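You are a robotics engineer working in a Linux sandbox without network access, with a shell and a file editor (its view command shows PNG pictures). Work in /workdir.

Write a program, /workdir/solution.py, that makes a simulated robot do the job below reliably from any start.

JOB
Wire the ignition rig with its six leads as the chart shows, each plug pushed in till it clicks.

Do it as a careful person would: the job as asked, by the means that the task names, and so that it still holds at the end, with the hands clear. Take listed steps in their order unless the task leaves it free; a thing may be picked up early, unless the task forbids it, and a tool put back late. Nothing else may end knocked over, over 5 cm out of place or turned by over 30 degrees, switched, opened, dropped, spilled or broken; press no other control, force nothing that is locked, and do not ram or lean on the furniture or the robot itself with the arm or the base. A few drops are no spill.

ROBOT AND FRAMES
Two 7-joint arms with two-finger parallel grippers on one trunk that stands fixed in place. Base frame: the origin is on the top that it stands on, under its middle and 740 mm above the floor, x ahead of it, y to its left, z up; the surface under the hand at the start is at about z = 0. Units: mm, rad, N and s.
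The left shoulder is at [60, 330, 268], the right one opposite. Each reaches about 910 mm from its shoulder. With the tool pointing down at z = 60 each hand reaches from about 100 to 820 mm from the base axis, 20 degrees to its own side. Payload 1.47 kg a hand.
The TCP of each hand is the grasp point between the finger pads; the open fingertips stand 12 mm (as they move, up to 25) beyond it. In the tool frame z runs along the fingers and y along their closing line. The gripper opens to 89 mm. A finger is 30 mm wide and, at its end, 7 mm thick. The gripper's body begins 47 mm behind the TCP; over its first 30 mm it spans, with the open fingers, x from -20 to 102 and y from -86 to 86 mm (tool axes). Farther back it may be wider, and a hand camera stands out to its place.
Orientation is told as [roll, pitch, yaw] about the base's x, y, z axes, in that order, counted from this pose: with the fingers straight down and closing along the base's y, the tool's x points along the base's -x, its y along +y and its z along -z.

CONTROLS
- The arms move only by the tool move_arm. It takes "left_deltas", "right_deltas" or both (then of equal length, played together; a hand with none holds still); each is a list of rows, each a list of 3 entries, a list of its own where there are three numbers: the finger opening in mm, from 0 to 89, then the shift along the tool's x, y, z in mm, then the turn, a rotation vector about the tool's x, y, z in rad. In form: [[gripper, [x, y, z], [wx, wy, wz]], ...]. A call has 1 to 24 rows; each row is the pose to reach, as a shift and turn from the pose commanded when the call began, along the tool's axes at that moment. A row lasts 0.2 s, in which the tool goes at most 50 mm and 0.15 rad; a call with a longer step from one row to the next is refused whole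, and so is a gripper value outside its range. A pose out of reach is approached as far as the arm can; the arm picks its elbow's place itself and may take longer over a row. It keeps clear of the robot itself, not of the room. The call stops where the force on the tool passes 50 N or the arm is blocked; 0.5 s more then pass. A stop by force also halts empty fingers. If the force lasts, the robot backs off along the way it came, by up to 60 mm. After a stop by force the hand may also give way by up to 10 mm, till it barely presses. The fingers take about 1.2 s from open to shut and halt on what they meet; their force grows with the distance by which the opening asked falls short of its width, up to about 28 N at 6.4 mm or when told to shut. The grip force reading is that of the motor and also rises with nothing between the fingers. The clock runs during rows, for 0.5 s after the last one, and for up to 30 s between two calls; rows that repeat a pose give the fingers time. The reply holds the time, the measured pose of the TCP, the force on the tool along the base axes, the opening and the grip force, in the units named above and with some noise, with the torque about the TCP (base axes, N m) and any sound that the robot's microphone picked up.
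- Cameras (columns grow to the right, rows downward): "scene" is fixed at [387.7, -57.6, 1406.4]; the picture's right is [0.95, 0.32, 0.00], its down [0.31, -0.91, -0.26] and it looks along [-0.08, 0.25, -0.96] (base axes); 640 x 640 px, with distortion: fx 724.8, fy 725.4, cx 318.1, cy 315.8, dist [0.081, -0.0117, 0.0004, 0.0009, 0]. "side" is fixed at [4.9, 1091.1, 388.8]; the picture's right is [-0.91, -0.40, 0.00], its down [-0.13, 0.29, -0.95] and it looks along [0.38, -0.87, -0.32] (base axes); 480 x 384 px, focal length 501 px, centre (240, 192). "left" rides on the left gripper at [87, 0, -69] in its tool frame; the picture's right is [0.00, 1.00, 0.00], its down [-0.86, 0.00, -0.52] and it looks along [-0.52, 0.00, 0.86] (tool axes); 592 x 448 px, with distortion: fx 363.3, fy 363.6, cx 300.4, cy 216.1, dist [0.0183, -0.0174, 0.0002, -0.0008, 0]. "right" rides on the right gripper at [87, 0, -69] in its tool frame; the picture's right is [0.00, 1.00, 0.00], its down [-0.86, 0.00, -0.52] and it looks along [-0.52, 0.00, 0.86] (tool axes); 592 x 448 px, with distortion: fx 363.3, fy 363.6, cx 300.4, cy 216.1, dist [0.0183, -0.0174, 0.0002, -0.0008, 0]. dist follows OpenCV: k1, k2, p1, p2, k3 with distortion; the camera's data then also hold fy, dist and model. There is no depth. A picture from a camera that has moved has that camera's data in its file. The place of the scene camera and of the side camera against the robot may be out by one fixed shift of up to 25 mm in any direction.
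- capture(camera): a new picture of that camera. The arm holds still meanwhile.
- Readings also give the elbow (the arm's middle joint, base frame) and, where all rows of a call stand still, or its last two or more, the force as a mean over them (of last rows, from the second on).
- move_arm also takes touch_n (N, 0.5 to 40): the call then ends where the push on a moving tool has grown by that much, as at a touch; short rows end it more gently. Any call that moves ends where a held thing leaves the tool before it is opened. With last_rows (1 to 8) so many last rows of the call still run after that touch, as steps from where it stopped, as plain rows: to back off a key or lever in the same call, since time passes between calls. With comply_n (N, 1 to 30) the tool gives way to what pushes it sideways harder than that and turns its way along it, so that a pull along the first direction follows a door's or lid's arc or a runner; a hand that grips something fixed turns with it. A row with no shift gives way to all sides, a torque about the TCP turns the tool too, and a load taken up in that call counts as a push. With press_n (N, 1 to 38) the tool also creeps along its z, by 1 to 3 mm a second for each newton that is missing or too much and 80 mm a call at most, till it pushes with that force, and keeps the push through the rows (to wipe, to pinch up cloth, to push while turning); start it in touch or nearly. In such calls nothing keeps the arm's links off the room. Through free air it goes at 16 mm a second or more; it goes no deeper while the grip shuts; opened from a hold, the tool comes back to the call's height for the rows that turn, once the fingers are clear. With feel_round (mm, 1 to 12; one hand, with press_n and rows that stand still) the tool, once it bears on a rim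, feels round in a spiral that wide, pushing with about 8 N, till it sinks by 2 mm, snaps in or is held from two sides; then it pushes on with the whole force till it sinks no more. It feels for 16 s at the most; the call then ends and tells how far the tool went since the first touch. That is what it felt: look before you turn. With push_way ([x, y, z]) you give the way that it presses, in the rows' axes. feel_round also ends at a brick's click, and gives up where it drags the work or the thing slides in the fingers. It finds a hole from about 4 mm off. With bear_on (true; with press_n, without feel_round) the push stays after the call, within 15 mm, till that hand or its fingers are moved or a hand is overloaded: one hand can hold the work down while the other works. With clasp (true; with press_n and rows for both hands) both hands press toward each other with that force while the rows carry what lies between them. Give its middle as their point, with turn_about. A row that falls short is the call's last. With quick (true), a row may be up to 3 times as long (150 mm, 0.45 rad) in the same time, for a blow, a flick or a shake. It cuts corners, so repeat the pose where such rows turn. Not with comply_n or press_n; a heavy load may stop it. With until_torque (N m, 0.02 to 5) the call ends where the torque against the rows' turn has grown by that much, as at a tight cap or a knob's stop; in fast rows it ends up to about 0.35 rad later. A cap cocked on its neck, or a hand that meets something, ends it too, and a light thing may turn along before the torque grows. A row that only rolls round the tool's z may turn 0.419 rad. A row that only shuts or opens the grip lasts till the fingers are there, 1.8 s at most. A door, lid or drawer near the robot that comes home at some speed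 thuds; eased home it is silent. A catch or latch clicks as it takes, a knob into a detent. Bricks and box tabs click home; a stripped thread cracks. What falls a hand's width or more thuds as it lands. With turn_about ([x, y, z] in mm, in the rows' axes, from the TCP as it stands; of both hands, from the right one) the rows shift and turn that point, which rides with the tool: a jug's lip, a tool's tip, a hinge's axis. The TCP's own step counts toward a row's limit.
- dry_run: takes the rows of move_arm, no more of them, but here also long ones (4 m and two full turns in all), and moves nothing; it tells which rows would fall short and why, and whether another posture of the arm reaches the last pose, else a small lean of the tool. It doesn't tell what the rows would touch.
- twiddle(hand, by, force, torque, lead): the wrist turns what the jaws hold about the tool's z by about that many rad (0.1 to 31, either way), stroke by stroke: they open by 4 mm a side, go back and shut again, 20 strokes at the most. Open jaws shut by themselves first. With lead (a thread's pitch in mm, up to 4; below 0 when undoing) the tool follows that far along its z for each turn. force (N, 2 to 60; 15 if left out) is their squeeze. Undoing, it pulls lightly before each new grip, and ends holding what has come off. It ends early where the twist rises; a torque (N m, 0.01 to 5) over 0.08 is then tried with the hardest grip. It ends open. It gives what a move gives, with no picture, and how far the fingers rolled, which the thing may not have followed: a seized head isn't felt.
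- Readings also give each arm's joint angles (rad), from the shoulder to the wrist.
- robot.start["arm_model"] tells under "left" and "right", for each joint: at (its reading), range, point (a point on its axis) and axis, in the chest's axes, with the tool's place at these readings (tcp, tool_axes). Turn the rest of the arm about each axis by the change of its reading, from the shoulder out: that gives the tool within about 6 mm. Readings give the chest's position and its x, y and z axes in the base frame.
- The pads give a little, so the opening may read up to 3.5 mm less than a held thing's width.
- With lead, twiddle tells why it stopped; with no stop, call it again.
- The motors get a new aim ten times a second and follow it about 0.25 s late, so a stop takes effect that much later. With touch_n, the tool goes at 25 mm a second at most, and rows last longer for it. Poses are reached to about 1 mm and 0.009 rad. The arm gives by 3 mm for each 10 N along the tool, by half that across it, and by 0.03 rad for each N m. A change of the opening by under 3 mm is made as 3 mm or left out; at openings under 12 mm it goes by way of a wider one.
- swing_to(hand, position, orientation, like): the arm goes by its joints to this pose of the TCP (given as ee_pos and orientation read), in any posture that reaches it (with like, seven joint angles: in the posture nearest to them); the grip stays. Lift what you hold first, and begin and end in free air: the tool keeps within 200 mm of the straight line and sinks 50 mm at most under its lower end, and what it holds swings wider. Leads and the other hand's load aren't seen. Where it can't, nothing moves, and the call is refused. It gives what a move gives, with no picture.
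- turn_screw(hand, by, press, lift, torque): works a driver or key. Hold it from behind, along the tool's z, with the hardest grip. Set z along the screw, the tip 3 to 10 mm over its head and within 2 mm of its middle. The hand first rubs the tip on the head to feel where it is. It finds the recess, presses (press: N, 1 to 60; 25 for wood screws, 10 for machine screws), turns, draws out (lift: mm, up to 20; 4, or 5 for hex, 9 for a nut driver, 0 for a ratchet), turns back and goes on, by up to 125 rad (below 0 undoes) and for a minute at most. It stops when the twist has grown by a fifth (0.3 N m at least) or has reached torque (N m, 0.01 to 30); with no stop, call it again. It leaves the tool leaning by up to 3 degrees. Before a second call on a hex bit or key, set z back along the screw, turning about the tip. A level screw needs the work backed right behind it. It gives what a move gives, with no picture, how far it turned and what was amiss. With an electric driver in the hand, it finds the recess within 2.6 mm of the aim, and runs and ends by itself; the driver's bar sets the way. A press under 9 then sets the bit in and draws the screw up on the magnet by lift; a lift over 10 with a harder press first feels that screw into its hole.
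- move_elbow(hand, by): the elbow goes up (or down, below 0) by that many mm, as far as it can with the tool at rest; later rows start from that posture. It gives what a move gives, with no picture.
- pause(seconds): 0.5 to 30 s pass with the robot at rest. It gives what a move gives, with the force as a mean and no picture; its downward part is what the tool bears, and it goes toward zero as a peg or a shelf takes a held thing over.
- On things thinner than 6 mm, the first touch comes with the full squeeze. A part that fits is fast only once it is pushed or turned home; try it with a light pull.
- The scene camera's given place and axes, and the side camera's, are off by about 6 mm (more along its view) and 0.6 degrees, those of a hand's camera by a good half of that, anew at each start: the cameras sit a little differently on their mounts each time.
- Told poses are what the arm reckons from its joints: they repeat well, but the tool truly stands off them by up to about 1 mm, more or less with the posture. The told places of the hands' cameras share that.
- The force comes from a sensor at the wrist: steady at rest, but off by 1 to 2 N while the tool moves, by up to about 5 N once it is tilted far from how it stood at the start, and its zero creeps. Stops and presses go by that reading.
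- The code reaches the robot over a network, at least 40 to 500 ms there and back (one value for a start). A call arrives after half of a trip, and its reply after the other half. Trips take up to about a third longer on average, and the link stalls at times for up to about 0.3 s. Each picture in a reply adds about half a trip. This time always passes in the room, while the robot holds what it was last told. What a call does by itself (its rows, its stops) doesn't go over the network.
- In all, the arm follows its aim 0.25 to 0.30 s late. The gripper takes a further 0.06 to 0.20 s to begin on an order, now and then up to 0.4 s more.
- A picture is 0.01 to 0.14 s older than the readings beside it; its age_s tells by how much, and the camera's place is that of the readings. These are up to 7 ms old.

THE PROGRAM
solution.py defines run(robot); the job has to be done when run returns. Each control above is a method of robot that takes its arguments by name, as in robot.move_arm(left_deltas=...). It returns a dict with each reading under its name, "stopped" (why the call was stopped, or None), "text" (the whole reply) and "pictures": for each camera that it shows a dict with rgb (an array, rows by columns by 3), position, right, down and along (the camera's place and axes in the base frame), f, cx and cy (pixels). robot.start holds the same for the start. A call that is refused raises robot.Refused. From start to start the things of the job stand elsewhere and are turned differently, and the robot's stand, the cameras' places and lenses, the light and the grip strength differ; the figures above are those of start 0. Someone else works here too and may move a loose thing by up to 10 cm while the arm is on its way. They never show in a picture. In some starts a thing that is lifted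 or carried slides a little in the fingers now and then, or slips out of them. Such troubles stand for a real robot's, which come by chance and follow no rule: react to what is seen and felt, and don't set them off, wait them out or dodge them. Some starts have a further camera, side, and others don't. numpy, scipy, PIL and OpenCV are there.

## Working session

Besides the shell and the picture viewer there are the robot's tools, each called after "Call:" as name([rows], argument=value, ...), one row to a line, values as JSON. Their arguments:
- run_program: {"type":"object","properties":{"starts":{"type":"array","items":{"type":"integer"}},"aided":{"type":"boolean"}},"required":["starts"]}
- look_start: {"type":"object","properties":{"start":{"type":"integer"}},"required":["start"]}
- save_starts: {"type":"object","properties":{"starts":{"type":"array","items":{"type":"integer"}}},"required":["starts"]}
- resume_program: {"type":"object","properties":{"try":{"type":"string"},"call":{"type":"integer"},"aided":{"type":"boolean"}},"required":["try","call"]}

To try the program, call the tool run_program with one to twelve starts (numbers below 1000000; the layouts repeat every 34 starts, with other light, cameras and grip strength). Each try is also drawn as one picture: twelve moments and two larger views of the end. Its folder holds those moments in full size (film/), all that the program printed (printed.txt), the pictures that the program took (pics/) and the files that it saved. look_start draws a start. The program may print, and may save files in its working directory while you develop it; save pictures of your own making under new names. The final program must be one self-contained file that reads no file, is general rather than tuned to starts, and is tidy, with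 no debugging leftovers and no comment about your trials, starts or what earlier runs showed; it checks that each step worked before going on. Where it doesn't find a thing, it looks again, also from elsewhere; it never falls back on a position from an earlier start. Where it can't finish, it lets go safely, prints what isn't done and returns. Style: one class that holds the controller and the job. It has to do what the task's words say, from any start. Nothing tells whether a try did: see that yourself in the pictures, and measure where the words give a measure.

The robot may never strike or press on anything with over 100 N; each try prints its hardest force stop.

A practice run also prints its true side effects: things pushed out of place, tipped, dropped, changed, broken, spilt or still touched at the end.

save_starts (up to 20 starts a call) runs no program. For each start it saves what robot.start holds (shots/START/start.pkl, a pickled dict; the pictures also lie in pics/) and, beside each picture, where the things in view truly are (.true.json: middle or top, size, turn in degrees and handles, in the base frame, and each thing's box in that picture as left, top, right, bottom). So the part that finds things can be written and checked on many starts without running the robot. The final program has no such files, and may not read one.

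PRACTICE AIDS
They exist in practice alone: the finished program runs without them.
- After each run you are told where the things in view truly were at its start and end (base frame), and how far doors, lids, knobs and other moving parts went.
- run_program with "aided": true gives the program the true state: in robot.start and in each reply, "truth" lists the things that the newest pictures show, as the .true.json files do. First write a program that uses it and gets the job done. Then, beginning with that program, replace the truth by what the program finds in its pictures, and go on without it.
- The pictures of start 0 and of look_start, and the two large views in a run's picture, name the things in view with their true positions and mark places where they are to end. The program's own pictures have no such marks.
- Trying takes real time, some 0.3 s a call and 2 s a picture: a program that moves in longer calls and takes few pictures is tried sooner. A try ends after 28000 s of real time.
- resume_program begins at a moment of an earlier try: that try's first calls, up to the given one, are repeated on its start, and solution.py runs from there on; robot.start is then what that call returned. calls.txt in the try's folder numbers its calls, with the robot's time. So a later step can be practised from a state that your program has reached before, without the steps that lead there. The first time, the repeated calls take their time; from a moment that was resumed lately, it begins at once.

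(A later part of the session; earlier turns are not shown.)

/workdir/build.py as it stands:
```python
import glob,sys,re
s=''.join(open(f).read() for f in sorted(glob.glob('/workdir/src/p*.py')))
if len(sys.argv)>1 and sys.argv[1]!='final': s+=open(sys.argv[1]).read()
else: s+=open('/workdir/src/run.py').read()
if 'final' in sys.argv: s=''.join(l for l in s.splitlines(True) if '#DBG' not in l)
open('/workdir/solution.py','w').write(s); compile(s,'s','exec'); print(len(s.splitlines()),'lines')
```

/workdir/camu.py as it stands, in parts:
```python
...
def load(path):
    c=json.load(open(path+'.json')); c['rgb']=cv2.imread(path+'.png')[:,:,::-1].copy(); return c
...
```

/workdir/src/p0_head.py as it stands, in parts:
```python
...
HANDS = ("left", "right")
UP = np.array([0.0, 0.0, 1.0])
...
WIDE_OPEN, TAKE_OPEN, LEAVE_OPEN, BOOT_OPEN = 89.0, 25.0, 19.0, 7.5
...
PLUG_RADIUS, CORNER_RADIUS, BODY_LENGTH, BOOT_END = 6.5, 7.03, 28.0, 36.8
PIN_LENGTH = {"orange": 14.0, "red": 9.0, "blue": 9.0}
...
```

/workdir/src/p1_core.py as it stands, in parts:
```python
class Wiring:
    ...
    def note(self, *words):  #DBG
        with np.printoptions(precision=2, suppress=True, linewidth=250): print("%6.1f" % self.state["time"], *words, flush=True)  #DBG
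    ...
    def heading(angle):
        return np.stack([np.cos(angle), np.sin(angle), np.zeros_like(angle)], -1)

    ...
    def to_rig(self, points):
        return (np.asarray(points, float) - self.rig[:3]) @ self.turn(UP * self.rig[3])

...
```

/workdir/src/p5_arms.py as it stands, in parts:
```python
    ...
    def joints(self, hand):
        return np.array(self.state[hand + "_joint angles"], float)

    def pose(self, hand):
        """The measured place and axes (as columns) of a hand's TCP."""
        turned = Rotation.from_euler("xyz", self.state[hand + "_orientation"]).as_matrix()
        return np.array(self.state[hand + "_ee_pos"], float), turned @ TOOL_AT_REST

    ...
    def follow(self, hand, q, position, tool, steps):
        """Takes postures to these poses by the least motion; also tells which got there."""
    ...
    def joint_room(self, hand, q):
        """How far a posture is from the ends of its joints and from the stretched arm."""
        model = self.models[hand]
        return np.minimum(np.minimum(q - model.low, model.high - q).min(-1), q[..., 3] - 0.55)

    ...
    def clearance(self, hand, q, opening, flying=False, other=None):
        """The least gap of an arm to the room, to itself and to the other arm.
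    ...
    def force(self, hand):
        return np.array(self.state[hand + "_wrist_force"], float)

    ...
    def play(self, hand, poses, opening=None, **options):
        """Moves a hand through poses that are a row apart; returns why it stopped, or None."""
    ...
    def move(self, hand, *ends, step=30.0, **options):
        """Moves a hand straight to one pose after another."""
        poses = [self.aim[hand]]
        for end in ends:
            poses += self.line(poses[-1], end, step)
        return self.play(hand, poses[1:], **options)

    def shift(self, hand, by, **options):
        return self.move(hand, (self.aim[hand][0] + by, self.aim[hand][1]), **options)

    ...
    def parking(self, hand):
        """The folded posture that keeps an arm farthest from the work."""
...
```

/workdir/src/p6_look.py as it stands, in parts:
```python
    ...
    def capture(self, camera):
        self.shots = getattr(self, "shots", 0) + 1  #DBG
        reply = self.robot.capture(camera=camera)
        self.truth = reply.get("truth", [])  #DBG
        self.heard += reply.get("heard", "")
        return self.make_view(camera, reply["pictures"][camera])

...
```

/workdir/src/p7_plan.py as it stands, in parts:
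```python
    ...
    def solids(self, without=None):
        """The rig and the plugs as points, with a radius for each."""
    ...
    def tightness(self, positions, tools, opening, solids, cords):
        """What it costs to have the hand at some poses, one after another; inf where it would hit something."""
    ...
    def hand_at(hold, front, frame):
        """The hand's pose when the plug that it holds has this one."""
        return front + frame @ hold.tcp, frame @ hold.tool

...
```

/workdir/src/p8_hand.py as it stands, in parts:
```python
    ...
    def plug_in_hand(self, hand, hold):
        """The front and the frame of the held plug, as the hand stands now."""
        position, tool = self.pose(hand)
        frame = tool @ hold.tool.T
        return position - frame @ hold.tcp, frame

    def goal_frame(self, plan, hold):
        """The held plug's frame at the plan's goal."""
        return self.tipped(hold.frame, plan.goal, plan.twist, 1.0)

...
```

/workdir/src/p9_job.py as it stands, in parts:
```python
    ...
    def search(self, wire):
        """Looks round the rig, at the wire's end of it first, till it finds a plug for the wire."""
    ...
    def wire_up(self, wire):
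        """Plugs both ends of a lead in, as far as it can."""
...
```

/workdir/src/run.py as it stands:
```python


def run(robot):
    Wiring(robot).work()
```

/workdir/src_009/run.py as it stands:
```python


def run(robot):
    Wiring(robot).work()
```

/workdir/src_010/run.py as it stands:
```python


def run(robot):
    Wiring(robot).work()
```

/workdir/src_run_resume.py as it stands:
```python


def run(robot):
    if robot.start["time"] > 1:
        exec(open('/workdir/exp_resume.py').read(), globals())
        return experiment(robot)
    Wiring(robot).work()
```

```bash
cd /workdir; cp -r src src_012; cat > exp_base.py <<'E'
import pickle,os,glob,json
def revive(robot,run,n,k,cls=None):
    class R:
        start=pickle.load(open(f'/workdir/shots/{n}/start.pkl','rb'))
        def __getattr__(s,a): return getattr(robot,a)
    w=(cls or Wiring)(R()); d=pickle.load(open(f'/workdir/runs/{run}_start{n}/stock_{k:03d}.pkl','rb'))
    w.rig,w.mount,w.chart,w.loose,w.seated,w.cords,J,w.circuit,w.failures,w.spent=d[:10]
    w.parked={h:w.parking(h) for h in HANDS}
    w.state=robot.pause(seconds=0.5); w.aim={h:w.pose(h) for h in HANDS}
    w.active=max(HANDS,key=lambda h:abs(w.joints(h)-w.parked[h])[:6].max())
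    w.calibrated=lambda hand:30
    return w
def which(robot):
    n=int(os.getcwd().split('start')[-1].split('_')[0].split('/')[0])
    best=None
    for run in ('012','010'):
        if not os.path.exists(f'/workdir/runs/{run}_start{n}'): continue
        times={int(l.split()[0]):float(l.split()[1]) for l in open(f'/workdir/runs/{run}_start{n}/calls.txt') if l[0].isdigit()}
        fs=sorted(int(f.split('/')[-1].split('_')[0]) for f in glob.glob(f'/workdir/runs/{run}_start{n}/pics/*.png') if '/000_' not in f)
        for f in glob.glob(f'/workdir/runs/{run}_start{n}/stock*'):
            k=int(f[-7:-4]); d=abs(times[fs[k-1]]-robot.start['time'])
            if best is None or d<best[0]: best=d,run,n,k
    print('revive',best); return best[1:]
E
cat > t_call.py <<'E'
import sys,glob,re
run,n=sys.argv[1:3]
times={int(l.split()[0]):float(l.split()[1]) for l in open(f'/workdir/runs/{run}_start{n}/calls.txt') if l[0].isdigit()}
fs=sorted(int(f.split('/')[-1].split('_')[0]) for f in glob.glob(f'/workdir/runs/{run}_start{n}/pics/*.png') if '/000_' not in f)
ks=sorted(int(f[-7:-4]) for f in glob.glob(f'/workdir/runs/{run}_start{n}/stock*'))
for l in open(f'/workdir/runs/{run}_start{n}/printed.txt'):
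    m=re.search(r'(\S+) plan (.*?) lean',l)
    if m and (len(sys.argv)<4 or f'to {sys.argv[3]} ' in l):
        k=max(k for k in ks if times[fs[k-1]]<=float(m[1])+0.3); print(n,m[1],m[2],'stock',k,'call',fs[k-1])
E
python t_call.py 012 36 A; python t_call.py 012 46 A; python t_call.py 012 51 battery;  python t_call.py 012 51 1; python t_call.py 012 50 1; python t_call.py 012 47 B; python t_call.py 012 42 B; python t_call.py 012 58
cat > exp_resume.py <<'E'
exec(open('/workdir/exp_base.py').read(),globals())
class X(Wiring):
    def free_tips(self, plan, hold, tips):
        hand, pin, frame = plan.hand, PIN_LENGTH[plan.plug.colour], self.goal_frame(plan, hold)
        positions, tool = self.hand_at(hold, tips + pin * UP, frame)
        tools = np.broadcast_to(tool, tips.shape + (3,))
        points, radii = solids = self.solids(plan.plug)
        free = np.isfinite(self.tightness(positions[..., None, :], tools[..., None, :, :], 2 * CORNER_RADIUS + 3, solids, ()))
        beside = np.linalg.norm(points[:, :2] - tips[..., None, :2], axis=-1) - radii
        free &= ((beside > CORNER_RADIUS + 2) | (points[:, 2] + radii < tips[..., None, 2] - 0.2)).all(-1)
        q, reached = self.follow(hand, np.tile(self.joints(hand), free.shape + (1,)), positions, tools, 6)
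        return free & reached & (self.joint_room(hand, q) > 0.03) & (self.clearance(hand, q, LEAVE_OPEN) > 5)
    def plug_in(self, plan, hold):
        hand, pin, socket = plan.hand, PIN_LENGTH[plan.plug.colour], plan.goal.socket
        mouth=self.mouth(socket); at=lambda tip: self.hand_at(hold, tip+pin*UP, self.goal_frame(plan,hold))
        self.move(hand, at(mouth+45*UP), step=10); self.capture(hand)
        self.move(hand, at(mouth+8*UP), step=10, touch_n=6); self.capture(hand)
        self.move(hand, at(mouth+45*UP), step=10)
        for a in (90,270,0,180,45,225,135,315):
            d=self.heading(np.radians(a)+self.rig[3])
            s=np.arange(-18,100,6.0); tips=mouth+s[:,None,None]*d+np.array([2,4.5,6,9,13])[:,None]*UP
            free=self.free_tips(plan,hold,tips); ok=free.any(1); n=np.logical_and.accumulate(ok[3:]).sum()+3; first=0 if ok[:3].all() else 3
            path=tips[np.arange(first,n),free.argmax(1)[first:n]]
            self.note('sweep',a,s[first],s[n-1],(path[:,2]-mouth[2]).round())
            self.move(hand,at(path[0]+43*UP),at(path[0]),step=10,touch_n=5)
            self.play(hand,[at(p) for p in path],touch_n=3)
            self.note('   end',self.force(hand),self.to_rig(self.plug_in_hand(hand,hold)[0]))
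            self.shift(hand,55*UP,step=10,touch_n=5)
            self.move(hand,at(mouth+55*UP),at(mouth+45*UP),step=15,touch_n=5); self.capture(hand)
        raise SystemExit
def experiment(robot):
    w=revive(robot,*which(robot),X)
    try: w.wire_up(('orange','A','2'))
    except SystemExit: pass
E
python build.py src_run_resume.py
```

```text
1893 linesTraceback (most recent call last):
  File "/workdir/t_call.py", line 9, in <module>
    k=max(k for k in ks if times[fs[k-1]]<=float(m[1])+0.3); print(n,m[1],m[2],'stock',k,'call',fs[k-1])
  File "/workdir/t_call.py", line 9, in <genexpr>
    k=max(k for k in ks if times[fs[k-1]]<=float(m[1])+0.3); print(n,m[1],m[2],'stock',k,'call',fs[k-1])
                           ~~~~~^^^^^^^^^
KeyError: 900
Traceback (most recent call last):
  File "/workdir/t_call.py", line 9, in <module>
    k=max(k for k in ks if times[fs[k-1]]<=float(m[1])+0.3); print(n,m[1],m[2],'stock',k,'call',fs[k-1])
  File "/workdir/t_call.py", line 9, in <genexpr>
    k=max(k for k in ks if times[fs[k-1]]<=float(m[1])+0.3); print(n,m[1],m[2],'stock',k,'call',fs[k-1])
                           ~~~~~^^^^^^^^^
KeyError: 736
Traceback (most recent call last):
  File "/workdir/t_call.py", line 9, in <module>
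    k=max(k for k in ks if times[fs[k-1]]<=float(m[1])+0.3); print(n,m[1],m[2],'stock',k,'call',fs[k-1])
  File "/workdir/t_call.py", line 9, in <genexpr>
    k=max(k for k in ks if times[fs[k-1]]<=float(m[1])+0.3); print(n,m[1],m[2],'stock',k,'call',fs[k-1])
                           ~~~~~^^^^^^^^^
KeyError: 918
Traceback (most recent call last):
  File "/workdir/t_call.py", line 9, in <module>
    k=max(k for k in ks if times[fs[k-1]]<=float(m[1])+0.3); print(n,m[1],m[2],'stock',k,'call',fs[k-1])
  File "/workdir/t_call.py", line 9, in <genexpr>
    k=max(k for k in ks if times[fs[k-1]]<=float(m[1])+0.3); print(n,m[1],m[2],'stock',k,'call',fs[k-1])
                           ~~~~~^^^^^^^^^
KeyError: 918
Traceback (most recent call last):
  File "/workdir/t_call.py", line 9, in <module>
    k=max(k for k in ks if times[fs[k-1]]<=float(m[1])+0.3); print(n,m[1],m[2],'stock',k,'call',fs[k-1])
  File "/workdir/t_call.py", line 9, in <genexpr>
    k=max(k for k in ks if times[fs[k-1]]<=float(m[1])+0.3); print(n,m[1],m[2],'stock',k,'call',fs[k-1])
                           ~~~~~^^^^^^^^^
KeyError: 712
Traceback (most recent call last):
  File "/workdir/t_call.py", line 9, in <module>
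    k=max(k for k in ks if times[fs[k-1]]<=float(m[1])+0.3); print(n,m[1],m[2],'stock',k,'call',fs[k-1])
  File "/workdir/t_call.py", line 9, in <genexpr>
    k=max(k for k in ks if times[fs[k-1]]<=float(m[1])+0.3); print(n,m[1],m[2],'stock',k,'call',fs[k-1])
                           ~~~~~^^^^^^^^^
KeyError: 1544
Traceback (most recent call last):
  File "/workdir/t_call.py", line 9, in <module>
    k=max(k for k in ks if times[fs[k-1]]<=float(m[1])+0.3); print(n,m[1],m[2],'stock',k,'call',fs[k-1])
  File "/workdir/t_call.py", line 9, in <genexpr>
    k=max(k for k in ks if times[fs[k-1]]<=float(m[1])+0.3); print(n,m[1],m[2],'stock',k,'call',fs[k-1])
                           ~~~~~^^^^^^^^^
KeyError: 900
Traceback (most recent call last):
  File "/workdir/t_call.py", line 9, in <module>
    k=max(k for k in ks if times[fs[k-1]]<=float(m[1])+0.3); print(n,m[1],m[2],'stock',k,'call',fs[k-1])
  File "/workdir/t_call.py", line 9, in <genexpr>
    k=max(k for k in ks if times[fs[k-1]]<=float(m[1])+0.3); print(n,m[1],m[2],'stock',k,'call',fs[k-1])
                           ~~~~~^^^^^^^^^
KeyError: 1756
```

```bash
cd /workdir; ls; wc -l src/*.py; cat build.py; cat exp_base.py; cat exp_resume.py; cat t_call.py; cat src_run_resume.py
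```

```text
ba0.py
base.py
build.py
camu.py
dev.py
e1.py
e2.py
e3.py
e4.py
ed.py
exp.py
exp_base.py
exp_resume.py
kin.py
lint.py
mont.py
pics
rigs.pkl
runs
shot.py
shots
show.py
solution.py
src
src_009
src_010
src_012
src_run_resume.py
start0
t_ba.py
t_ba2.py
t_call.py
t_ch.py
t_ch2.py
t_ch3.py
t_col.py
t_cord.py
t_dim.py
t_emp.py
t_f.py
t_fit.py
t_h.py
t_hand.py
t_ik.py
t_loops.py
t_mast.py
t_mem.py
t_np.py
t_own.py
t_park.py
t_peak.py
t_plan.py
t_plug.py
t_press.py
t_rig.py
t_rise.py
t_short.py
t_snap.py
t_sp.py
t_spring.py
t_tr.py
t_trap.py
t_w.py
t_why.py
v
    75 src/p0_head.py
   117 src/p1_core.py
   116 src/p2a_rig.py
    91 src/p2b_chart.py
   241 src/p3_plugs.py
    67 src/p4_cords.py
   282 src/p5_arms.py
   149 src/p6_look.py
   297 src/p7_plan.py
   329 src/p8_hand.py
   122 src/p9_job.py
     4 src/run.py
  1890 total
import glob,sys,re
s=''.join(open(f).read() for f in sorted(glob.glob('/workdir/src/p*.py')))
if len(sys.argv)>1 and sys.argv[1]!='final': s+=open(sys.argv[1]).read()
else: s+=open('/workdir/src/run.py').read()
if 'final' in sys.argv: s=''.join(l for l in s.splitlines(True) if '#DBG' not in l)
open('/workdir/solution.py','w').write(s); compile(s,'s','exec'); print(len(s.splitlines()),'lines')
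import pickle,os,glob,json
def revive(robot,run,n,k,cls=None):
    class R:
        start=pickle.load(open(f'/workdir/shots/{n}/start.pkl','rb'))
        def __getattr__(s,a): return getattr(robot,a)
    w=(cls or Wiring)(R()); d=pickle.load(open(f'/workdir/runs/{run}_start{n}/stock_{k:03d}.pkl','rb'))
    w.rig,w.mount,w.chart,w.loose,w.seated,w.cords,J,w.circuit,w.failures,w.spent=d[:10]
    w.parked={h:w.parking(h) for h in HANDS}
    w.state=robot.pause(seconds=0.5); w.aim={h:w.pose(h) for h in HANDS}
    w.active=max(HANDS,key=lambda h:abs(w.joints(h)-w.parked[h])[:6].max())
    w.calibrated=lambda hand:30
    return w
def which(robot):
    n=int(os.getcwd().split('start')[-1].split('_')[0].split('/')[0])
    best=None
    for run in ('012','010'):
        if not os.path.exists(f'/workdir/runs/{run}_start{n}'): continue
        times={int(l.split()[0]):float(l.split()[1]) for l in open(f'/workdir/runs/{run}_start{n}/calls.txt') if l[0].isdigit()}
        fs=sorted(int(f.split('/')[-1].split('_')[0]) for f in glob.glob(f'/workdir/runs/{run}_start{n}/pics/*.png') if '/000_' not in f)
        for f in glob.glob(f'/workdir/runs/{run}_start{n}/stock*'):
            k=int(f[-7:-4]); d=abs(times[fs[k-1]]-robot.start['time'])
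            if best is None or d<best[0]: best=d,run,n,k
    print('revive',best); return best[1:]
exec(open('/workdir/exp_base.py').read(),globals())
class X(Wiring):
    def free_tips(self, plan, hold, tips):
        hand, pin, frame = plan.hand, PIN_LENGTH[plan.plug.colour], self.goal_frame(plan, hold)
        positions, tool = self.hand_at(hold, tips + pin * UP, frame)
        tools = np.broadcast_to(tool, tips.shape + (3,))
        points, radii = solids = self.solids(plan.plug)
        free = np.isfinite(self.tightness(positions[..., None, :], tools[..., None, :, :], 2 * CORNER_RADIUS + 3, solids, ()))
        beside = np.linalg.norm(points[:, :2] - tips[..., None, :2], axis=-1) - radii
        free &= ((beside > CORNER_RADIUS + 2) | (points[:, 2] + radii < tips[..., None, 2] - 0.2)).all(-1)
        q, reached = self.follow(hand, np.tile(self.joints(hand), free.shape + (1,)), positions, tools, 6)
        return free & reached & (self.joint_room(hand, q) > 0.03) & (self.clearance(hand, q, LEAVE_OPEN) > 5)
    def plug_in(self, plan, hold):
        hand, pin, socket = plan.hand, PIN_LENGTH[plan.plug.colour], plan.goal.socket
        mouth=self.mouth(socket); at=lambda tip: self.hand_at(hold, tip+pin*UP, self.goal_frame(plan,hold))
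        self.move(hand, at(mouth+45*UP), step=10); self.capture(hand)
        self.move(hand, at(mouth+8*UP), step=10, touch_n=6); self.capture(hand)
        self.move(hand, at(mouth+45*UP), step=10)
        for a in (90,270,0,180,45,225,135,315):
            d=self.heading(np.radians(a)+self.rig[3])
            s=np.arange(-18,100,6.0); tips=mouth+s[:,None,None]*d+np.array([2,4.5,6,9,13])[:,None]*UP
            free=self.free_tips(plan,hold,tips); ok=free.any(1); n=np.logical_and.accumulate(ok[3:]).sum()+3; first=0 if ok[:3].all() else 3
            path=tips[np.arange(first,n),free.argmax(1)[first:n]]
            self.note('sweep',a,s[first],s[n-1],(path[:,2]-mouth[2]).round())
            self.move(hand,at(path[0]+43*UP),at(path[0]),step=10,touch_n=5)
            self.play(hand,[at(p) for p in path],touch_n=3)
            self.note('   end',self.force(hand),self.to_rig(self.plug_in_hand(hand,hold)[0]))
            self.shift(hand,55*UP,step=10,touch_n=5)
            self.move(hand,at(mouth+55*UP),at(mouth+45*UP),step=15,touch_n=5); self.capture(hand)
        raise SystemExit
def experiment(robot):
    w=revive(robot,*which(robot),X)
    try: w.wire_up(('orange','A','2'))
    except SystemExit: pass
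import sys,glob,re
run,n=sys.argv[1:3]
times={int(l.split()[0]):float(l.split()[1]) for l in open(f'/workdir/runs/{run}_start{n}/calls.txt') if l[0].isdigit()}
fs=sorted(int(f.split('/')[-1].split('_')[0]) for f in glob.glob(f'/workdir/runs/{run}_start{n}/pics/*.png') if '/000_' not in f)
ks=sorted(int(f[-7:-4]) for f in glob.glob(f'/workdir/runs/{run}_start{n}/stock*'))
for l in open(f'/workdir/runs/{run}_start{n}/printed.txt'):
    m=re.search(r'(\S+) plan (.*?) lean',l)
    if m and (len(sys.argv)<4 or f'to {sys.argv[3]} ' in l):
        k=max(k for k in ks if times[fs[k-1]]<=float(m[1])+0.3); print(n,m[1],m[2],'stock',k,'call',fs[k-1])


def run(robot):
    if robot.start["time"] > 1:
        exec(open('/workdir/exp_resume.py').read(), globals())
        return experiment(robot)
    Wiring(robot).work()
```

```bash
cd /workdir; cat src/p0_head.py src/p1_core.py src/p5_arms.py
```

```text
"""Wires the ignition rig as its chart shows.

Lengths are in mm, angles in rad, forces in N. The rig's frame has X toward the
chart, Y toward the battery and z up from the table.
"""
import itertools
from types import SimpleNamespace as Item

import cv2
import numpy as np
from scipy.optimize import least_squares
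from scipy.spatial.transform import Rotation

HANDS = ("left", "right")
UP = np.array([0.0, 0.0, 1.0])
TOOL_AT_REST = np.diag([-1.0, 1.0, -1.0])
CAMERA_IN_TOOL = np.array([87.0, 0.0, -69.0])
CAMERA_AXES = Rotation.from_matrix([[0, 1, 0], [-0.856, 0, -0.518], [-0.518, 0, 0.856]]).as_matrix()
FINGER_END, FINGER_HALF = 25.2, 15.0
WIDE_OPEN, TAKE_OPEN, LEAVE_OPEN, BOOT_OPEN = 89.0, 25.0, 19.0, 7.5

# The hand as boxes in the tool's frame: x from and to, half width in y, z from and to,
# whether it widens with the fingers, and the gap that it should keep from things.
HAND_BOXES = np.array([
    (-15, 15, 7, 8, FINGER_END, 1, 0.7), (-15, 15, 12, -14, 8, 1, 1.5), (-15, 15, 18, -25, -14, 1, 2.5),
    (-18, 18, 48, -48, -25, 1, 4), (-21, 28, 56, -80, -48, 0, 5), (-38, 38, 54, -185, -80, 0, 5),
    (-55, -31, 17, -118, -83, 0, 5), (71, 108, 15, -99, -66, 0, 5), (37, 88, 15, -126, -92, 0, 5)])
# The same more coarsely, as balls: x, y, z, radius, and which way it goes as the fingers open.
HAND_BALLS = np.array(
    [(x, 4 * s, 15, 12, s) for x in (-7, 7) for s in (-1, 1)]
    + [(0, y * s, z, r, s) for y, z, r in ((5, -6, 17), (24, -35, 26)) for s in (-1, 1)]
    + [(2, y * s, z, r, 0) for y, z, r in ((28, -68, 33), (18, -108, 45)) for s in (-1, 1)]
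    + [(0, 0, -152, 52, 0), (-43, 0, -100, 26, 0), (90, 0, -83, 25, 0), (55, 0, -110, 22, 0)])
# The mast between the arms, as rods: two ends and a radius.
MAST = (((0, 0, 0), (0, 0, 50), 55), ((-100, 0, 105), (52, 0, 105), 36), ((0, 0, 115), (-270, 0, 1100), 26))
FOLDED = np.array([0.0, -0.55, 0.0, 1.85, 0.0, 1.8, 0.0])
PARKED = np.array([0.0, -0.95, 0.0, 2.15, 0.0, 1.95, 0.0])

# The rig: sockets (X, Y), all with their mouths at one height.
MOUTH_Z = 41.0
SOCKETS = {
    "A": (19, 150), "B": (19, 50), "C": (19, -50), "D": (19, -150),
    "3V": (-57, 70), "1": (-57, 42), "2": (-57, 14), "3": (-57, -14),
    "4": (-57, -42), "SW": (-57, -70),
    "battery": (-48, 157.5), "switch": (-48, -157.5),
}
CYLINDER_X, CYLINDER_Z = 73.0, 44.0
LABEL_X = -80.0
SCREW = (106.0, 196.0, 11.0)
BOARD, BOARD_Z = (114.0, 204.0), 11.0
# The bench's uprights and header board stand behind this X.
BACK_X = 345.0

# The chart: places on its sheet, to the right of its middle and up from its foot.
CHART_SIZE = (420.0, 300.0)
CHART_STRIP = {"1": -51.0, "2": -17.0, "3": 17.0, "4": 51.0}
CHART_POSTS = {"A": -141.0, "B": -47.0, "C": 47.0, "D": 141.0}

# A plug, along its axis from the front face of its body toward the pin.
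PLUG_RADIUS, CORNER_RADIUS, BODY_LENGTH, BOOT_END = 6.5, 7.03, 28.0, 36.8
PIN_LENGTH = {"orange": 14.0, "red": 9.0, "blue": 9.0}
PLUG_COUNT = {"orange": 8, "red": 2, "blue": 2}
CORD_LENGTH, CORD_STEP = 338.0, 6.0
HIGHEST_CARRY, DRAG_HEIGHT, CLEAR_HEIGHT = 170.0, 250.0, 240.0
# Angles in degrees at which the fingers may lie to a plug, and how little each is liked.
SLANTS = {35: 0, 45: 0.3, 55: 0.8, -45: 1.0, -55: 1.0, -65: 1.3, -75: 2.0}
SHIFT_SLANTS = {90: 0, -90: 0, 70: 0.2, -70: 0.2, 50: 0.4, -55: 0.4, 35: 0.6}
# The radius of the plug's circles over its socket, one try after another, and how near its seat it has to end.
CIRCLES, HOME_WITHIN = (14, 16, 24, 32), 1.0
# How the hand tries to get out of a cord, one try after another: along and across the fingers' plane, and a turn.
ESCAPES = ((0, 0, 0), (-40, 0, 0), (0, 40, 0), (0, -40, 0), (0, 0, 1.2), (0, 0, -1.2), (40, 0, 0))
# Where the pin feels for a hole, one try after another: along and across the fingers' plane.
PROBES = ((0, 0), (2.2, 0), (-2.2, 0), (0, 2), (0, -2), (4.4, 0), (-4.4, 0), (2.2, 2), (-2.2, -2), (2.2, -2), (-2.2, 2))


class Wiring:
    """The two arms, what their cameras have found, and the job itself."""

    def __init__(self, robot):
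        self.robot = robot
        self.state = robot.start
        self.mount = {name: np.zeros(6) for name in HANDS}
        self.models = {hand: self.arm_model(hand) for hand in HANDS}
        self.aim = {hand: self.pose(hand) for hand in HANDS}
        self.opening = dict.fromkeys(HANDS, WIDE_OPEN)
        self.parked = {}
        self.rig = self.chart = self.active = None
        self.sightings, self.failures, self.heard, self.circuit = [], [], "", {}
        self.loose, self.seated, self.cords = [], {}, []
        self.spent = {socket: [] for socket in SOCKETS}

    def note(self, *words):  #DBG
        with np.printoptions(precision=2, suppress=True, linewidth=250): print("%6.1f" % self.state["time"], *words, flush=True)  #DBG
  #DBG
    # ------------------------------------------------------------ geometry

    @staticmethod
    def unit(v):
        v = np.asarray(v, float)
        return v / np.maximum(np.linalg.norm(v, axis=-1, keepdims=True), 1e-9)

    @staticmethod
    def turn(rotvec):
        rotvec = np.asarray(rotvec, float)
        return Rotation.from_rotvec(rotvec.reshape(-1, 3)).as_matrix().reshape(rotvec.shape + (3,))

    @staticmethod
    def heading(angle):
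        return np.stack([np.cos(angle), np.sin(angle), np.zeros_like(angle)], -1)

    @staticmethod
    def rod_gap(points, first, second, radius):
        span, offset = np.subtract(second, first), points - first
        return np.linalg.norm(offset - np.clip(offset @ span / (span @ span), 0, 1)[..., None] * span, axis=-1) - radius

    @staticmethod
    def box_gap(points, low, high):
        beyond = np.maximum(low - points, points - high)
        return np.linalg.norm(np.maximum(beyond, 0), axis=-1) + np.minimum(beyond.max(-1), 0)

    def from_rig(self, points, rig=None):
        rig = self.rig if rig is None else rig
        return np.asarray(points, float) @ self.turn(UP * rig[3]).T + rig[:3]

    def to_rig(self, points):
        return (np.asarray(points, float) - self.rig[:3]) @ self.turn(UP * self.rig[3])

    def mouth(self, socket):
        return self.from_rig([*SOCKETS[socket], MOUTH_Z])

    # ------------------------------------------------------------- cameras

    def make_view(self, name, picture):
        u, _, vt = np.linalg.svd(np.array([picture[k] for k in ("right", "down", "along")], float))
        return Item(name=name, rgb=np.asarray(picture["rgb"], np.float32), told_axes=u @ vt,
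                    told_eye=np.array(picture["position"], float),
                    focal=np.array([picture["f"], picture.get("fy", picture["f"])], float),
                    centre=np.array([picture["cx"], picture["cy"]], float),
                    dist=np.array(picture.get("dist", np.zeros(5)), float), maps={})

    def placed(self, view, mount=None):
        """The camera's true place and axes (as rows), with its mount's error taken out."""
        mount = self.mount.get(view.name, np.zeros(6)) if mount is None else mount
        return view.told_eye + mount[:3] @ view.told_axes, self.turn(mount[3:]).T @ view.told_axes

    def project(self, view, points, mount=None):
        eye, axes = self.placed(view, mount)
        p = (np.asarray(points, float) - eye) @ axes.T
        depth = np.maximum(p[..., 2], 1.0)
        x, y = np.clip(p[..., 0] / depth, -1.5, 1.5), np.clip(p[..., 1] / depth, -1.5, 1.5)
        k1, k2, p1, p2, k3 = view.dist
        r2 = x * x + y * y
        radial = 1 + r2 * (k1 + r2 * (k2 + r2 * k3))
        return np.stack([x * radial + 2 * p1 * x * y + p2 * (r2 + 2 * x * x),
                         y * radial + p1 * (r2 + 2 * y * y) + 2 * p2 * x * y], -1) * view.focal + view.centre

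    def rays(self, view, pixels):
        k = np.array([[view.focal[0], 0, view.centre[0]], [0, view.focal[1], view.centre[1]], [0, 0, 1]])
        flat = cv2.undistortPoints(np.asarray(pixels, float).reshape(-1, 1, 2), k, view.dist).reshape(-1, 2)
        return self.unit(np.c_[flat, np.ones(len(flat))] @ self.placed(view)[1])

    @staticmethod
    def sample(image, pixels, outside=0.0):
        """The image's values at these pixels, interpolated."""
        h, w = image.shape[:2]
        u, v = pixels[..., 0], pixels[..., 1]
        inside = (u >= 0) & (u < w - 1) & (v >= 0) & (v < h - 1)
        u, v = np.where(inside, u, 0), np.where(inside, v, 0)
        i, j = v.astype(np.intp), u.astype(np.intp)
        a, b = u - j, v - i
        if image.ndim == 3:
            a, b, inside = a[..., None], b[..., None], inside[..., None]
        value = ((image[i, j] * (1 - a) + image[i, j + 1] * a) * (1 - b)
                 + (image[i + 1, j] * (1 - a) + image[i + 1, j + 1] * a) * b)
        return np.where(inside, value, outside)

    @staticmethod
    def lattice(origin, first, second, half_first, half_second, step):
        """A grid of points on a plane; rows run along first, columns along second."""
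        i = np.arange(-round(half_first / step), round(half_first / step) + 1) * step
        j = np.arange(-round(half_second / step), round(half_second / step) + 1) * step
        return np.asarray(origin) + i[:, None, None] * np.asarray(first) + j[None, :, None] * np.asarray(second)

    @staticmethod
    def peak(scores):
        """The highest score and its place (row, column) from the middle, to a part of a cell."""
        i, j = np.unravel_index(np.argmax(scores), scores.shape)
        if not (0 < i < scores.shape[0] - 1 and 0 < j < scores.shape[1] - 1):
            return 0.0, np.zeros(2)
        parts = [0.5 * (a - c) / min(a - 2 * b + c, -1e-9) for a, b, c in (scores[i - 1:i + 2, j], scores[i, j - 1:j + 2])]
        return scores[i, j], np.array([i, j]) + parts - (np.array(scores.shape) - 1) / 2

    # ------------------------------------------------- the arms and the room

    def arm_model(self, hand):
        model, chest = self.robot.start["arm_model"][hand], np.array(self.robot.start["chest position"])
        low, high = np.array(model["range"], float).T
        return Item(at=np.array(model["at"]), low=low, high=high, points=np.array(model["point"]) + chest,
                    axes=self.unit(model["axis"]), tcp=np.array(model["tcp"]) + chest,
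                    tool=Rotation.from_matrix(np.array(model["tool_axes"]).T).as_matrix())

    def joints(self, hand):
        return np.array(self.state[hand + "_joint angles"], float)

    def pose(self, hand):
        """The measured place and axes (as columns) of a hand's TCP."""
        turned = Rotation.from_euler("xyz", self.state[hand + "_orientation"]).as_matrix()
        return np.array(self.state[hand + "_ee_pos"], float), turned @ TOOL_AT_REST

    def chain(self, hand, q):
        """The tool's pose and the joints' axes for one posture or an array of them."""
        model = self.models[hand]
        turn, shift = np.broadcast_to(np.eye(3), q.shape[:-1] + (3, 3)), 0.0
        points, axes = [], []
        for i in range(7):
            points.append(turn @ model.points[i] + shift)
            axes.append(turn @ model.axes[i])
            angle, cross = (q[..., i] - model.at[i])[..., None, None], np.cross(np.eye(3), model.axes[i])
            turn = turn @ (np.eye(3) + np.sin(angle) * cross + (1 - np.cos(angle)) * (cross @ cross))
            shift = points[-1] - turn @ model.points[i]
        return Item(tcp=turn @ model.tcp + shift, tool=turn @ model.tool,
                    points=np.stack(points, -2), axes=np.stack(axes, -2))

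    def follow(self, hand, q, position, tool, steps):
        """Takes postures to these poses by the least motion; also tells which got there."""
        model = self.models[hand]
        for _ in range(steps):
            arm = self.chain(hand, q)
            miss = np.concatenate([(position - arm.tcp) / 300, np.cross(arm.tool, tool, axis=-2).sum(-1) / 2], -1)
            slopes = np.concatenate([np.cross(arm.axes, arm.tcp[..., None, :] - arm.points) / 300, arm.axes], -1)
            step = slopes @ np.linalg.solve(slopes.swapaxes(-1, -2) @ slopes + 1e-3 * np.eye(6), miss[..., None])
            step = step[..., 0] / np.maximum(abs(step).max(-2) / 0.5, 1)
            q = np.clip(q + step, model.low, model.high)
        return q, (np.linalg.norm(miss, axis=-1) < 0.02) & ((arm.tool * tool).sum((-1, -2)) > 2)

    def joint_room(self, hand, q):
        """How far a posture is from the ends of its joints and from the stretched arm."""
        model = self.models[hand]
        return np.minimum(np.minimum(q - model.low, model.high - q).min(-1), q[..., 3] - 0.55)

    def balls(self, hand, q, opening):
        """The arm (nine balls from the shoulder on) and then the hand, as centres and radii."""
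        arm = self.chain(hand, q)
        shoulder, elbow, wrist = (arm.points[..., i, :] for i in (1, 3, 5))
        links = [shoulder + share * (elbow - shoulder) for share in (0, 0.35, 0.68, 1)]
        links += [wrist - back * self.models[hand].axes[0, 2] * arm.axes[..., 4, :] for back in (290, 195, 100, 0)]
        links.append(arm.tcp - 235 * arm.tool[..., 2])
        own = HAND_BALLS[:, :3] + HAND_BALLS[:, 4:] * [0, opening / 2, 0]
        centres = np.concatenate([np.stack(links, -2), arm.tcp[..., None, :] + own @ arm.tool.swapaxes(-1, -2)], -2)
        return centres, np.r_[85, 80, 75, 90, 70, 65, 65, 62, 55, HAND_BALLS[:, 3]]

    def room_gap(self, points):
        """How far points are from the back of the bench, the chart, the mast and the arms' columns."""
        chart, wider = (np.array([135, 0, 0, np.pi / 6]), 140) if self.chart is None else (self.chart, 3)
        foot, frame = self.chart_frame(chart)
        sheet = (points - foot) @ frame.T
        beyond = np.stack([abs(sheet[..., 0]) - CHART_SIZE[0] / 2 - wider, sheet[..., 2] - 3, points[..., 2] - 275], -1)
        gaps = [BACK_X - self.to_rig(points)[..., 0], self.box_gap(beyond, -np.inf, 0)]
        gaps += [self.rod_gap(points, *rod) for rod in MAST]
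        gaps += [self.rod_gap(points, model.points[0] * [1, 1, 0], model.points[0], 58) for model in self.models.values()]
        return np.min(gaps, 0)

    def cord_top(self):
        return min(max([110 if self.seated else 85] + [cord.points[:, 2].max() for cord in self.cords]), 150)

    def clearance(self, hand, q, opening, flying=False, other=None):
        """The least gap of an arm to the room, to itself and to the other arm.

        A flying hand also has to stay over the table, the rig and the cords; else the links alone."""
        centres, radii = self.balls(hand, q, opening)
        gaps = self.room_gap(centres[..., 2:, :]) - radii[2:]
        gaps[..., 0] = np.maximum(gaps[..., 0], 30)
        low = slice(2, None if flying else 9)
        top = self.cord_top() if flying else 80
        corner = np.array([*BOARD, top]) + (40 * flying, 40 * flying, 0)
        below = np.minimum(self.box_gap(self.to_rig(centres[..., low, :]), -corner, corner),
                           centres[..., low, 2] - 50 * flying) - radii[low]
        own = np.linalg.norm(centres[..., 7:, None, :] - centres[..., None, :3, :], axis=-1) - radii[7:, None] - radii[:3]
        fellow = HANDS[hand == "left"]
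        places, sizes = self.balls(fellow, self.joints(fellow) if other is None else other, WIDE_OPEN)
        apart = (centres ** 2).sum(-1)[..., None] + (places ** 2).sum(-1) - 2 * centres @ places.T
        apart = np.sqrt(np.maximum(apart, 0)) - radii[:, None] - sizes
        return np.min([gaps.min(-1), below.min(-1), own.min((-1, -2)) + 10, apart.min((-1, -2)) - 35], 0)

    def postures(self, hand, positions, tools):
        """Postures that reach these poses with the elbow up, and the index of the pose for each."""
        offset = positions - 200 * tools[..., 2] - self.models[hand].points[0]
        seeds = np.array([(-0.8 * swivel, -0.1, swivel, 2.0, roll, bend, spin)
                          for swivel, roll, bend in ((0, 0, 1.3), (-0.6, -0.9, 1.2), (0.6, 0.9, 1.2),
                                                     (0.6, -0.9, 1.2), (-0.6, 0.9, 1.2))
                          for spin in (-2.0, 0.0, 2.0)])
        q = np.tile(seeds, (len(positions), 1, 1))
        q[..., 0] += self.models[hand].axes[0, 2] * np.arctan2(offset[:, 1], offset[:, 0])[:, None]
        index = np.repeat(np.arange(len(positions)), len(seeds))
        q, reached = self.follow(hand, q.reshape(-1, 7), positions[index], tools[index], 18)
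        good = reached & (self.joint_room(hand, q) > 0.08) & (abs(q[:, 2]) < 1.6)
        q, index = q[good], index[good]
        kept = np.unique(np.c_[index, np.round(q[:, 2::2] / 0.7)], axis=0, return_index=True)[1]
        return q[kept], index[kept]

    def rehearse(self, hand, q, positions, tools, opening, flying=False, other=None):
        """Plays paths (an array of them, pose after pose) on the model.

        Returns each one's last posture, its least joint room and its least clearance."""
        room, postures = np.full(q.shape[:-1], np.inf), []
        for i in range(positions.shape[-2]):
            last, (q, reached) = q, self.follow(hand, q, positions[..., i, :], tools[..., i, :, :], 3)
            smooth = reached & (abs(q - last).max(-1) < 0.7)
            room = np.minimum(room, np.where(smooth, self.joint_room(hand, q), -1))
            postures.append(q)
        gap, alive = np.full(room.shape, -1.0), room > 0
        gap[alive] = self.clearance(hand, np.stack(postures, -2)[alive], opening, flying, other).min(-1)
        return q, room, gap

    # -------------------------------------------------------------- moving

    def line(self, start, end, step=30.0, angle=0.11):
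        """The poses of a straight move, without its start."""
        spin = Rotation.from_matrix(end[1] @ start[1].T).as_rotvec()
        count = int(np.ceil(max(np.linalg.norm(end[0] - start[0]) / step, np.linalg.norm(spin) / angle, 1)))
        return [(start[0] + (end[0] - start[0]) * t, self.turn(spin * t) @ start[1])
                for t in np.arange(1, count + 1) / count]

    def take_in(self, reply):
        self.state = reply
        self.heard += reply.get("heard", "")
        if reply.get("heard"): self.note("   heard", reply["heard"])  #DBG

    def force(self, hand):
        return np.array(self.state[hand + "_wrist_force"], float)

    def rows(self, hand, poses):
        """Poses as rows of a call; the turns run on smoothly past a half turn."""
        position, tool = self.aim[hand]
        rows, last = [], np.zeros(3)
        for place, axes in poses:
            spin = Rotation.from_matrix(tool.T @ axes).as_rotvec()
            last = min(spin, spin - 2 * np.pi * self.unit(spin), key=lambda other: np.linalg.norm(other - last))
            rows.append([float(self.opening[hand]), ((place - position) @ tool).tolist(), last.tolist()])
        return rows

    def in_reach(self, hand, poses):
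        reply = self.robot.dry_run(**{hand + "_deltas": self.rows(hand, poses)})
        if "short" in reply["text"]: self.note("   dry run:", reply["text"])  #DBG
        return "short" not in reply["text"]

    def play(self, hand, poses, opening=None, **options):
        """Moves a hand through poses that are a row apart; returns why it stopped, or None."""
        if opening is not None:
            self.opening[hand] = opening
        for first in range(0, len(poses), 24):
            rows = self.rows(hand, poses[first:first + 24])
            self.take_in(self.robot.move_arm(**{hand + "_deltas": rows}, **options))
            self.aim[hand] = poses[first + len(rows) - 1]
            (position, tool), (wanted, axes) = self.pose(hand), self.aim[hand]
            short = ("commanded pose" in self.state["text"] or (tool * axes).sum() < 2.99
                     or np.linalg.norm(position - wanted) > 4 + np.linalg.norm(self.force(hand)))
            if self.state["stopped"] or short: self.note("   stop:" if "as was asked" in self.state["text"] else "   ODD STOP", [l[:40 if "as was asked" in l else 400] for l in self.state["text"].split("\n") if not l.startswith(("left_", "left j", "right_", "right j", "chest", "time", "heard"))], self.force(hand), position - wanted, self.joints(hand))  #DBG
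            if self.state["stopped"] or short:
                self.aim[hand] = position, tool
                return self.state["stopped"] or "fell short"
        return None

    def move(self, hand, *ends, step=30.0, **options):
        """Moves a hand straight to one pose after another."""
        poses = [self.aim[hand]]
        for end in ends:
            poses += self.line(poses[-1], end, step)
        return self.play(hand, poses[1:], **options)

    def shift(self, hand, by, **options):
        return self.move(hand, (self.aim[hand][0] + by, self.aim[hand][1]), **options)

    def grip(self, hand, opening):
        self.play(hand, [self.aim[hand]], opening)
        return self.state[hand + "_gripper_width"]

    def swing_gaps(self, hand, first, second):
        """The least clearance of swings from some postures to others, but for their very ends."""
        first, second = np.broadcast_arrays(first, second)
        shares = np.linspace(0, 1, 19)[:, None]
        q = first[..., None, :] + shares * (second - first)[..., None, :]
        tcp = self.chain(hand, q).tcp
        strays = np.linalg.norm(tcp - tcp[..., :1, :] - shares * (tcp[..., -1:, :] - tcp[..., :1, :]), axis=-1).max(-1)
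        sinks = tcp[..., [0, -1], 2].min(-1) - tcp[..., 2].min(-1)
        gaps = self.clearance(hand, q, self.opening[hand], flying=True)
        allowed = np.minimum(gaps[..., :1] - 3 + 200 * shares[:, 0], gaps[..., -1:] - 3 + 200 * shares[::-1, 0])
        return np.where((strays < 180) & (sinks < 40), (gaps - np.minimum(allowed, 30)).min(-1), -np.inf)

    def route(self, hand, goal):
        """Postures to swing through to reach this one, with the arm clear all the way, or None."""
        start = self.joints(hand)
        if self.swing_gaps(hand, start, goal) >= 0:
            return [goal]
        random = np.random.default_rng(0)
        vias = start + np.clip(random.uniform(-0.25, 1.25, (240, 1)) + random.normal(0, 0.12, (240, 7)), 0, 1) * (goal - start)
        folded = FOLDED + random.normal(0, 0.25, (240, 7)) + vias * [1, 0, 0, 0, 0, 0, 1]
        vias += random.uniform(0, 1, (240, 1)) * (folded - vias)
        vias = vias[(self.joint_room(hand, vias) > 0.1) & (self.clearance(hand, vias, self.opening[hand], True) > 30)]
        nodes = np.r_[[start], vias, [goal]]
        lengths = np.linalg.norm(nodes[:, None] - nodes, axis=-1) + 1
        checked = np.zeros(len(nodes), bool)
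        cost, before = np.r_[0, np.full(len(nodes) - 1, np.inf)], np.zeros(len(nodes), int)
        arrives = self.swing_gaps(hand, nodes, goal) >= 0
        for _ in range(30):
            rank = np.where(checked, np.inf, cost + lengths[:, -1] + 2 * ~arrives)
            here = np.argmin(rank)
            if not np.isfinite(rank[here]):
                break
            if arrives[here]:
                path = [goal]
                while here:
                    path, here = [nodes[here]] + path, before[here]
                return path
            checked[here] = True
            better = np.flatnonzero(cost[here] + lengths[here] < cost)
            better = better[self.swing_gaps(hand, nodes[here], nodes[better]) >= 0]
            cost[better], before[better] = cost[here] + lengths[here, better], here
        return None

    def swing(self, hand, q, pose=None):
        arm = self.chain(hand, q)
        position, tool = (arm.tcp, arm.tool) if pose is None else pose
        try:
            self.take_in(self.robot.swing_to(
                hand=hand, position=position.tolist(), like=q.tolist(),
                orientation=Rotation.from_matrix(tool @ TOOL_AT_REST).as_euler("xyz").tolist()))
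        except self.robot.Refused as refusal:
            self.note("   swing refused:", refusal)  #DBG
            return False
        self.note("   swing", hand, q.round(2), "off", (self.joints(hand) - q).round(2), self.state["stopped"] or "")  #DBG
        self.aim[hand] = self.pose(hand) if self.state["stopped"] else (position, tool)
        return not self.state["stopped"]

    def glide(self, hand, pose, like=None):
        """Takes the empty hand straight to a pose, if that is clear and ends near the posture like."""
        poses = self.line(self.aim[hand], pose, 40)
        positions, tools = map(np.array, zip(*poses))
        start = self.joints(hand)[None]
        q, room, gap = self.rehearse(hand, start, positions[None], tools[None], self.opening[hand], flying=True)
        least = self.clearance(hand, np.r_[start, q], self.opening[hand], True).min() - 3
        if room[0] < 0.05 or gap[0] < min(least, 20) or (like is not None and abs(q[0] - like).max() > 0.25):
            return False
        return self.play(hand, poses) is None

    def travel(self, hand, q, pose=None):
        """Takes the empty hand to a posture (and exactly to its pose, if given)."""
        if pose is not None and self.glide(hand, pose, q):
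            return True
        for _ in range(6):
            path = self.route(hand, q)
            if path is None or not self.swing(hand, path[0], pose if len(path) == 1 else None):
                if path is None: self.note("   no route", hand, self.joints(hand), q.round(2))  #DBG
                return False
            if len(path) == 1:
                return True
        return False

    def parking(self, hand):
        """The folded posture that keeps an arm farthest from the work."""
        q = np.tile(PARKED, (25, 1))
        q[:, 0] = np.linspace(-1.9, 1.9, 25)
        centres, radii = self.balls(hand, q, WIDE_OPEN)
        work = self.from_rig([(x, y, 400) for x in (-150, 0) for y in range(-400, 401, 100)])
        away = -(1 / np.linalg.norm(centres[:, 3:11, None] - work, axis=-1) ** 4).sum((1, 2))
        gaps = (self.room_gap(centres[:, 3:]) - radii[3:]).min(-1)
        first = np.argmin(abs(q[:, 0] - self.joints(hand)[0]) + 10 * (gaps < 30))
        open_way = [gaps[min(i, first):max(i, first) + 1].min() >= 30 for i in range(len(q))]
        return q[np.argmax(np.where(open_way, away, -np.inf))]

    def park(self, hand):
        goal = np.r_[self.parked[hand][:6], np.clip(self.joints(hand)[6], -1.5, 1.5)]
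        return abs(self.joints(hand) - goal)[:6].max() < 0.3 or self.travel(hand, goal)
```

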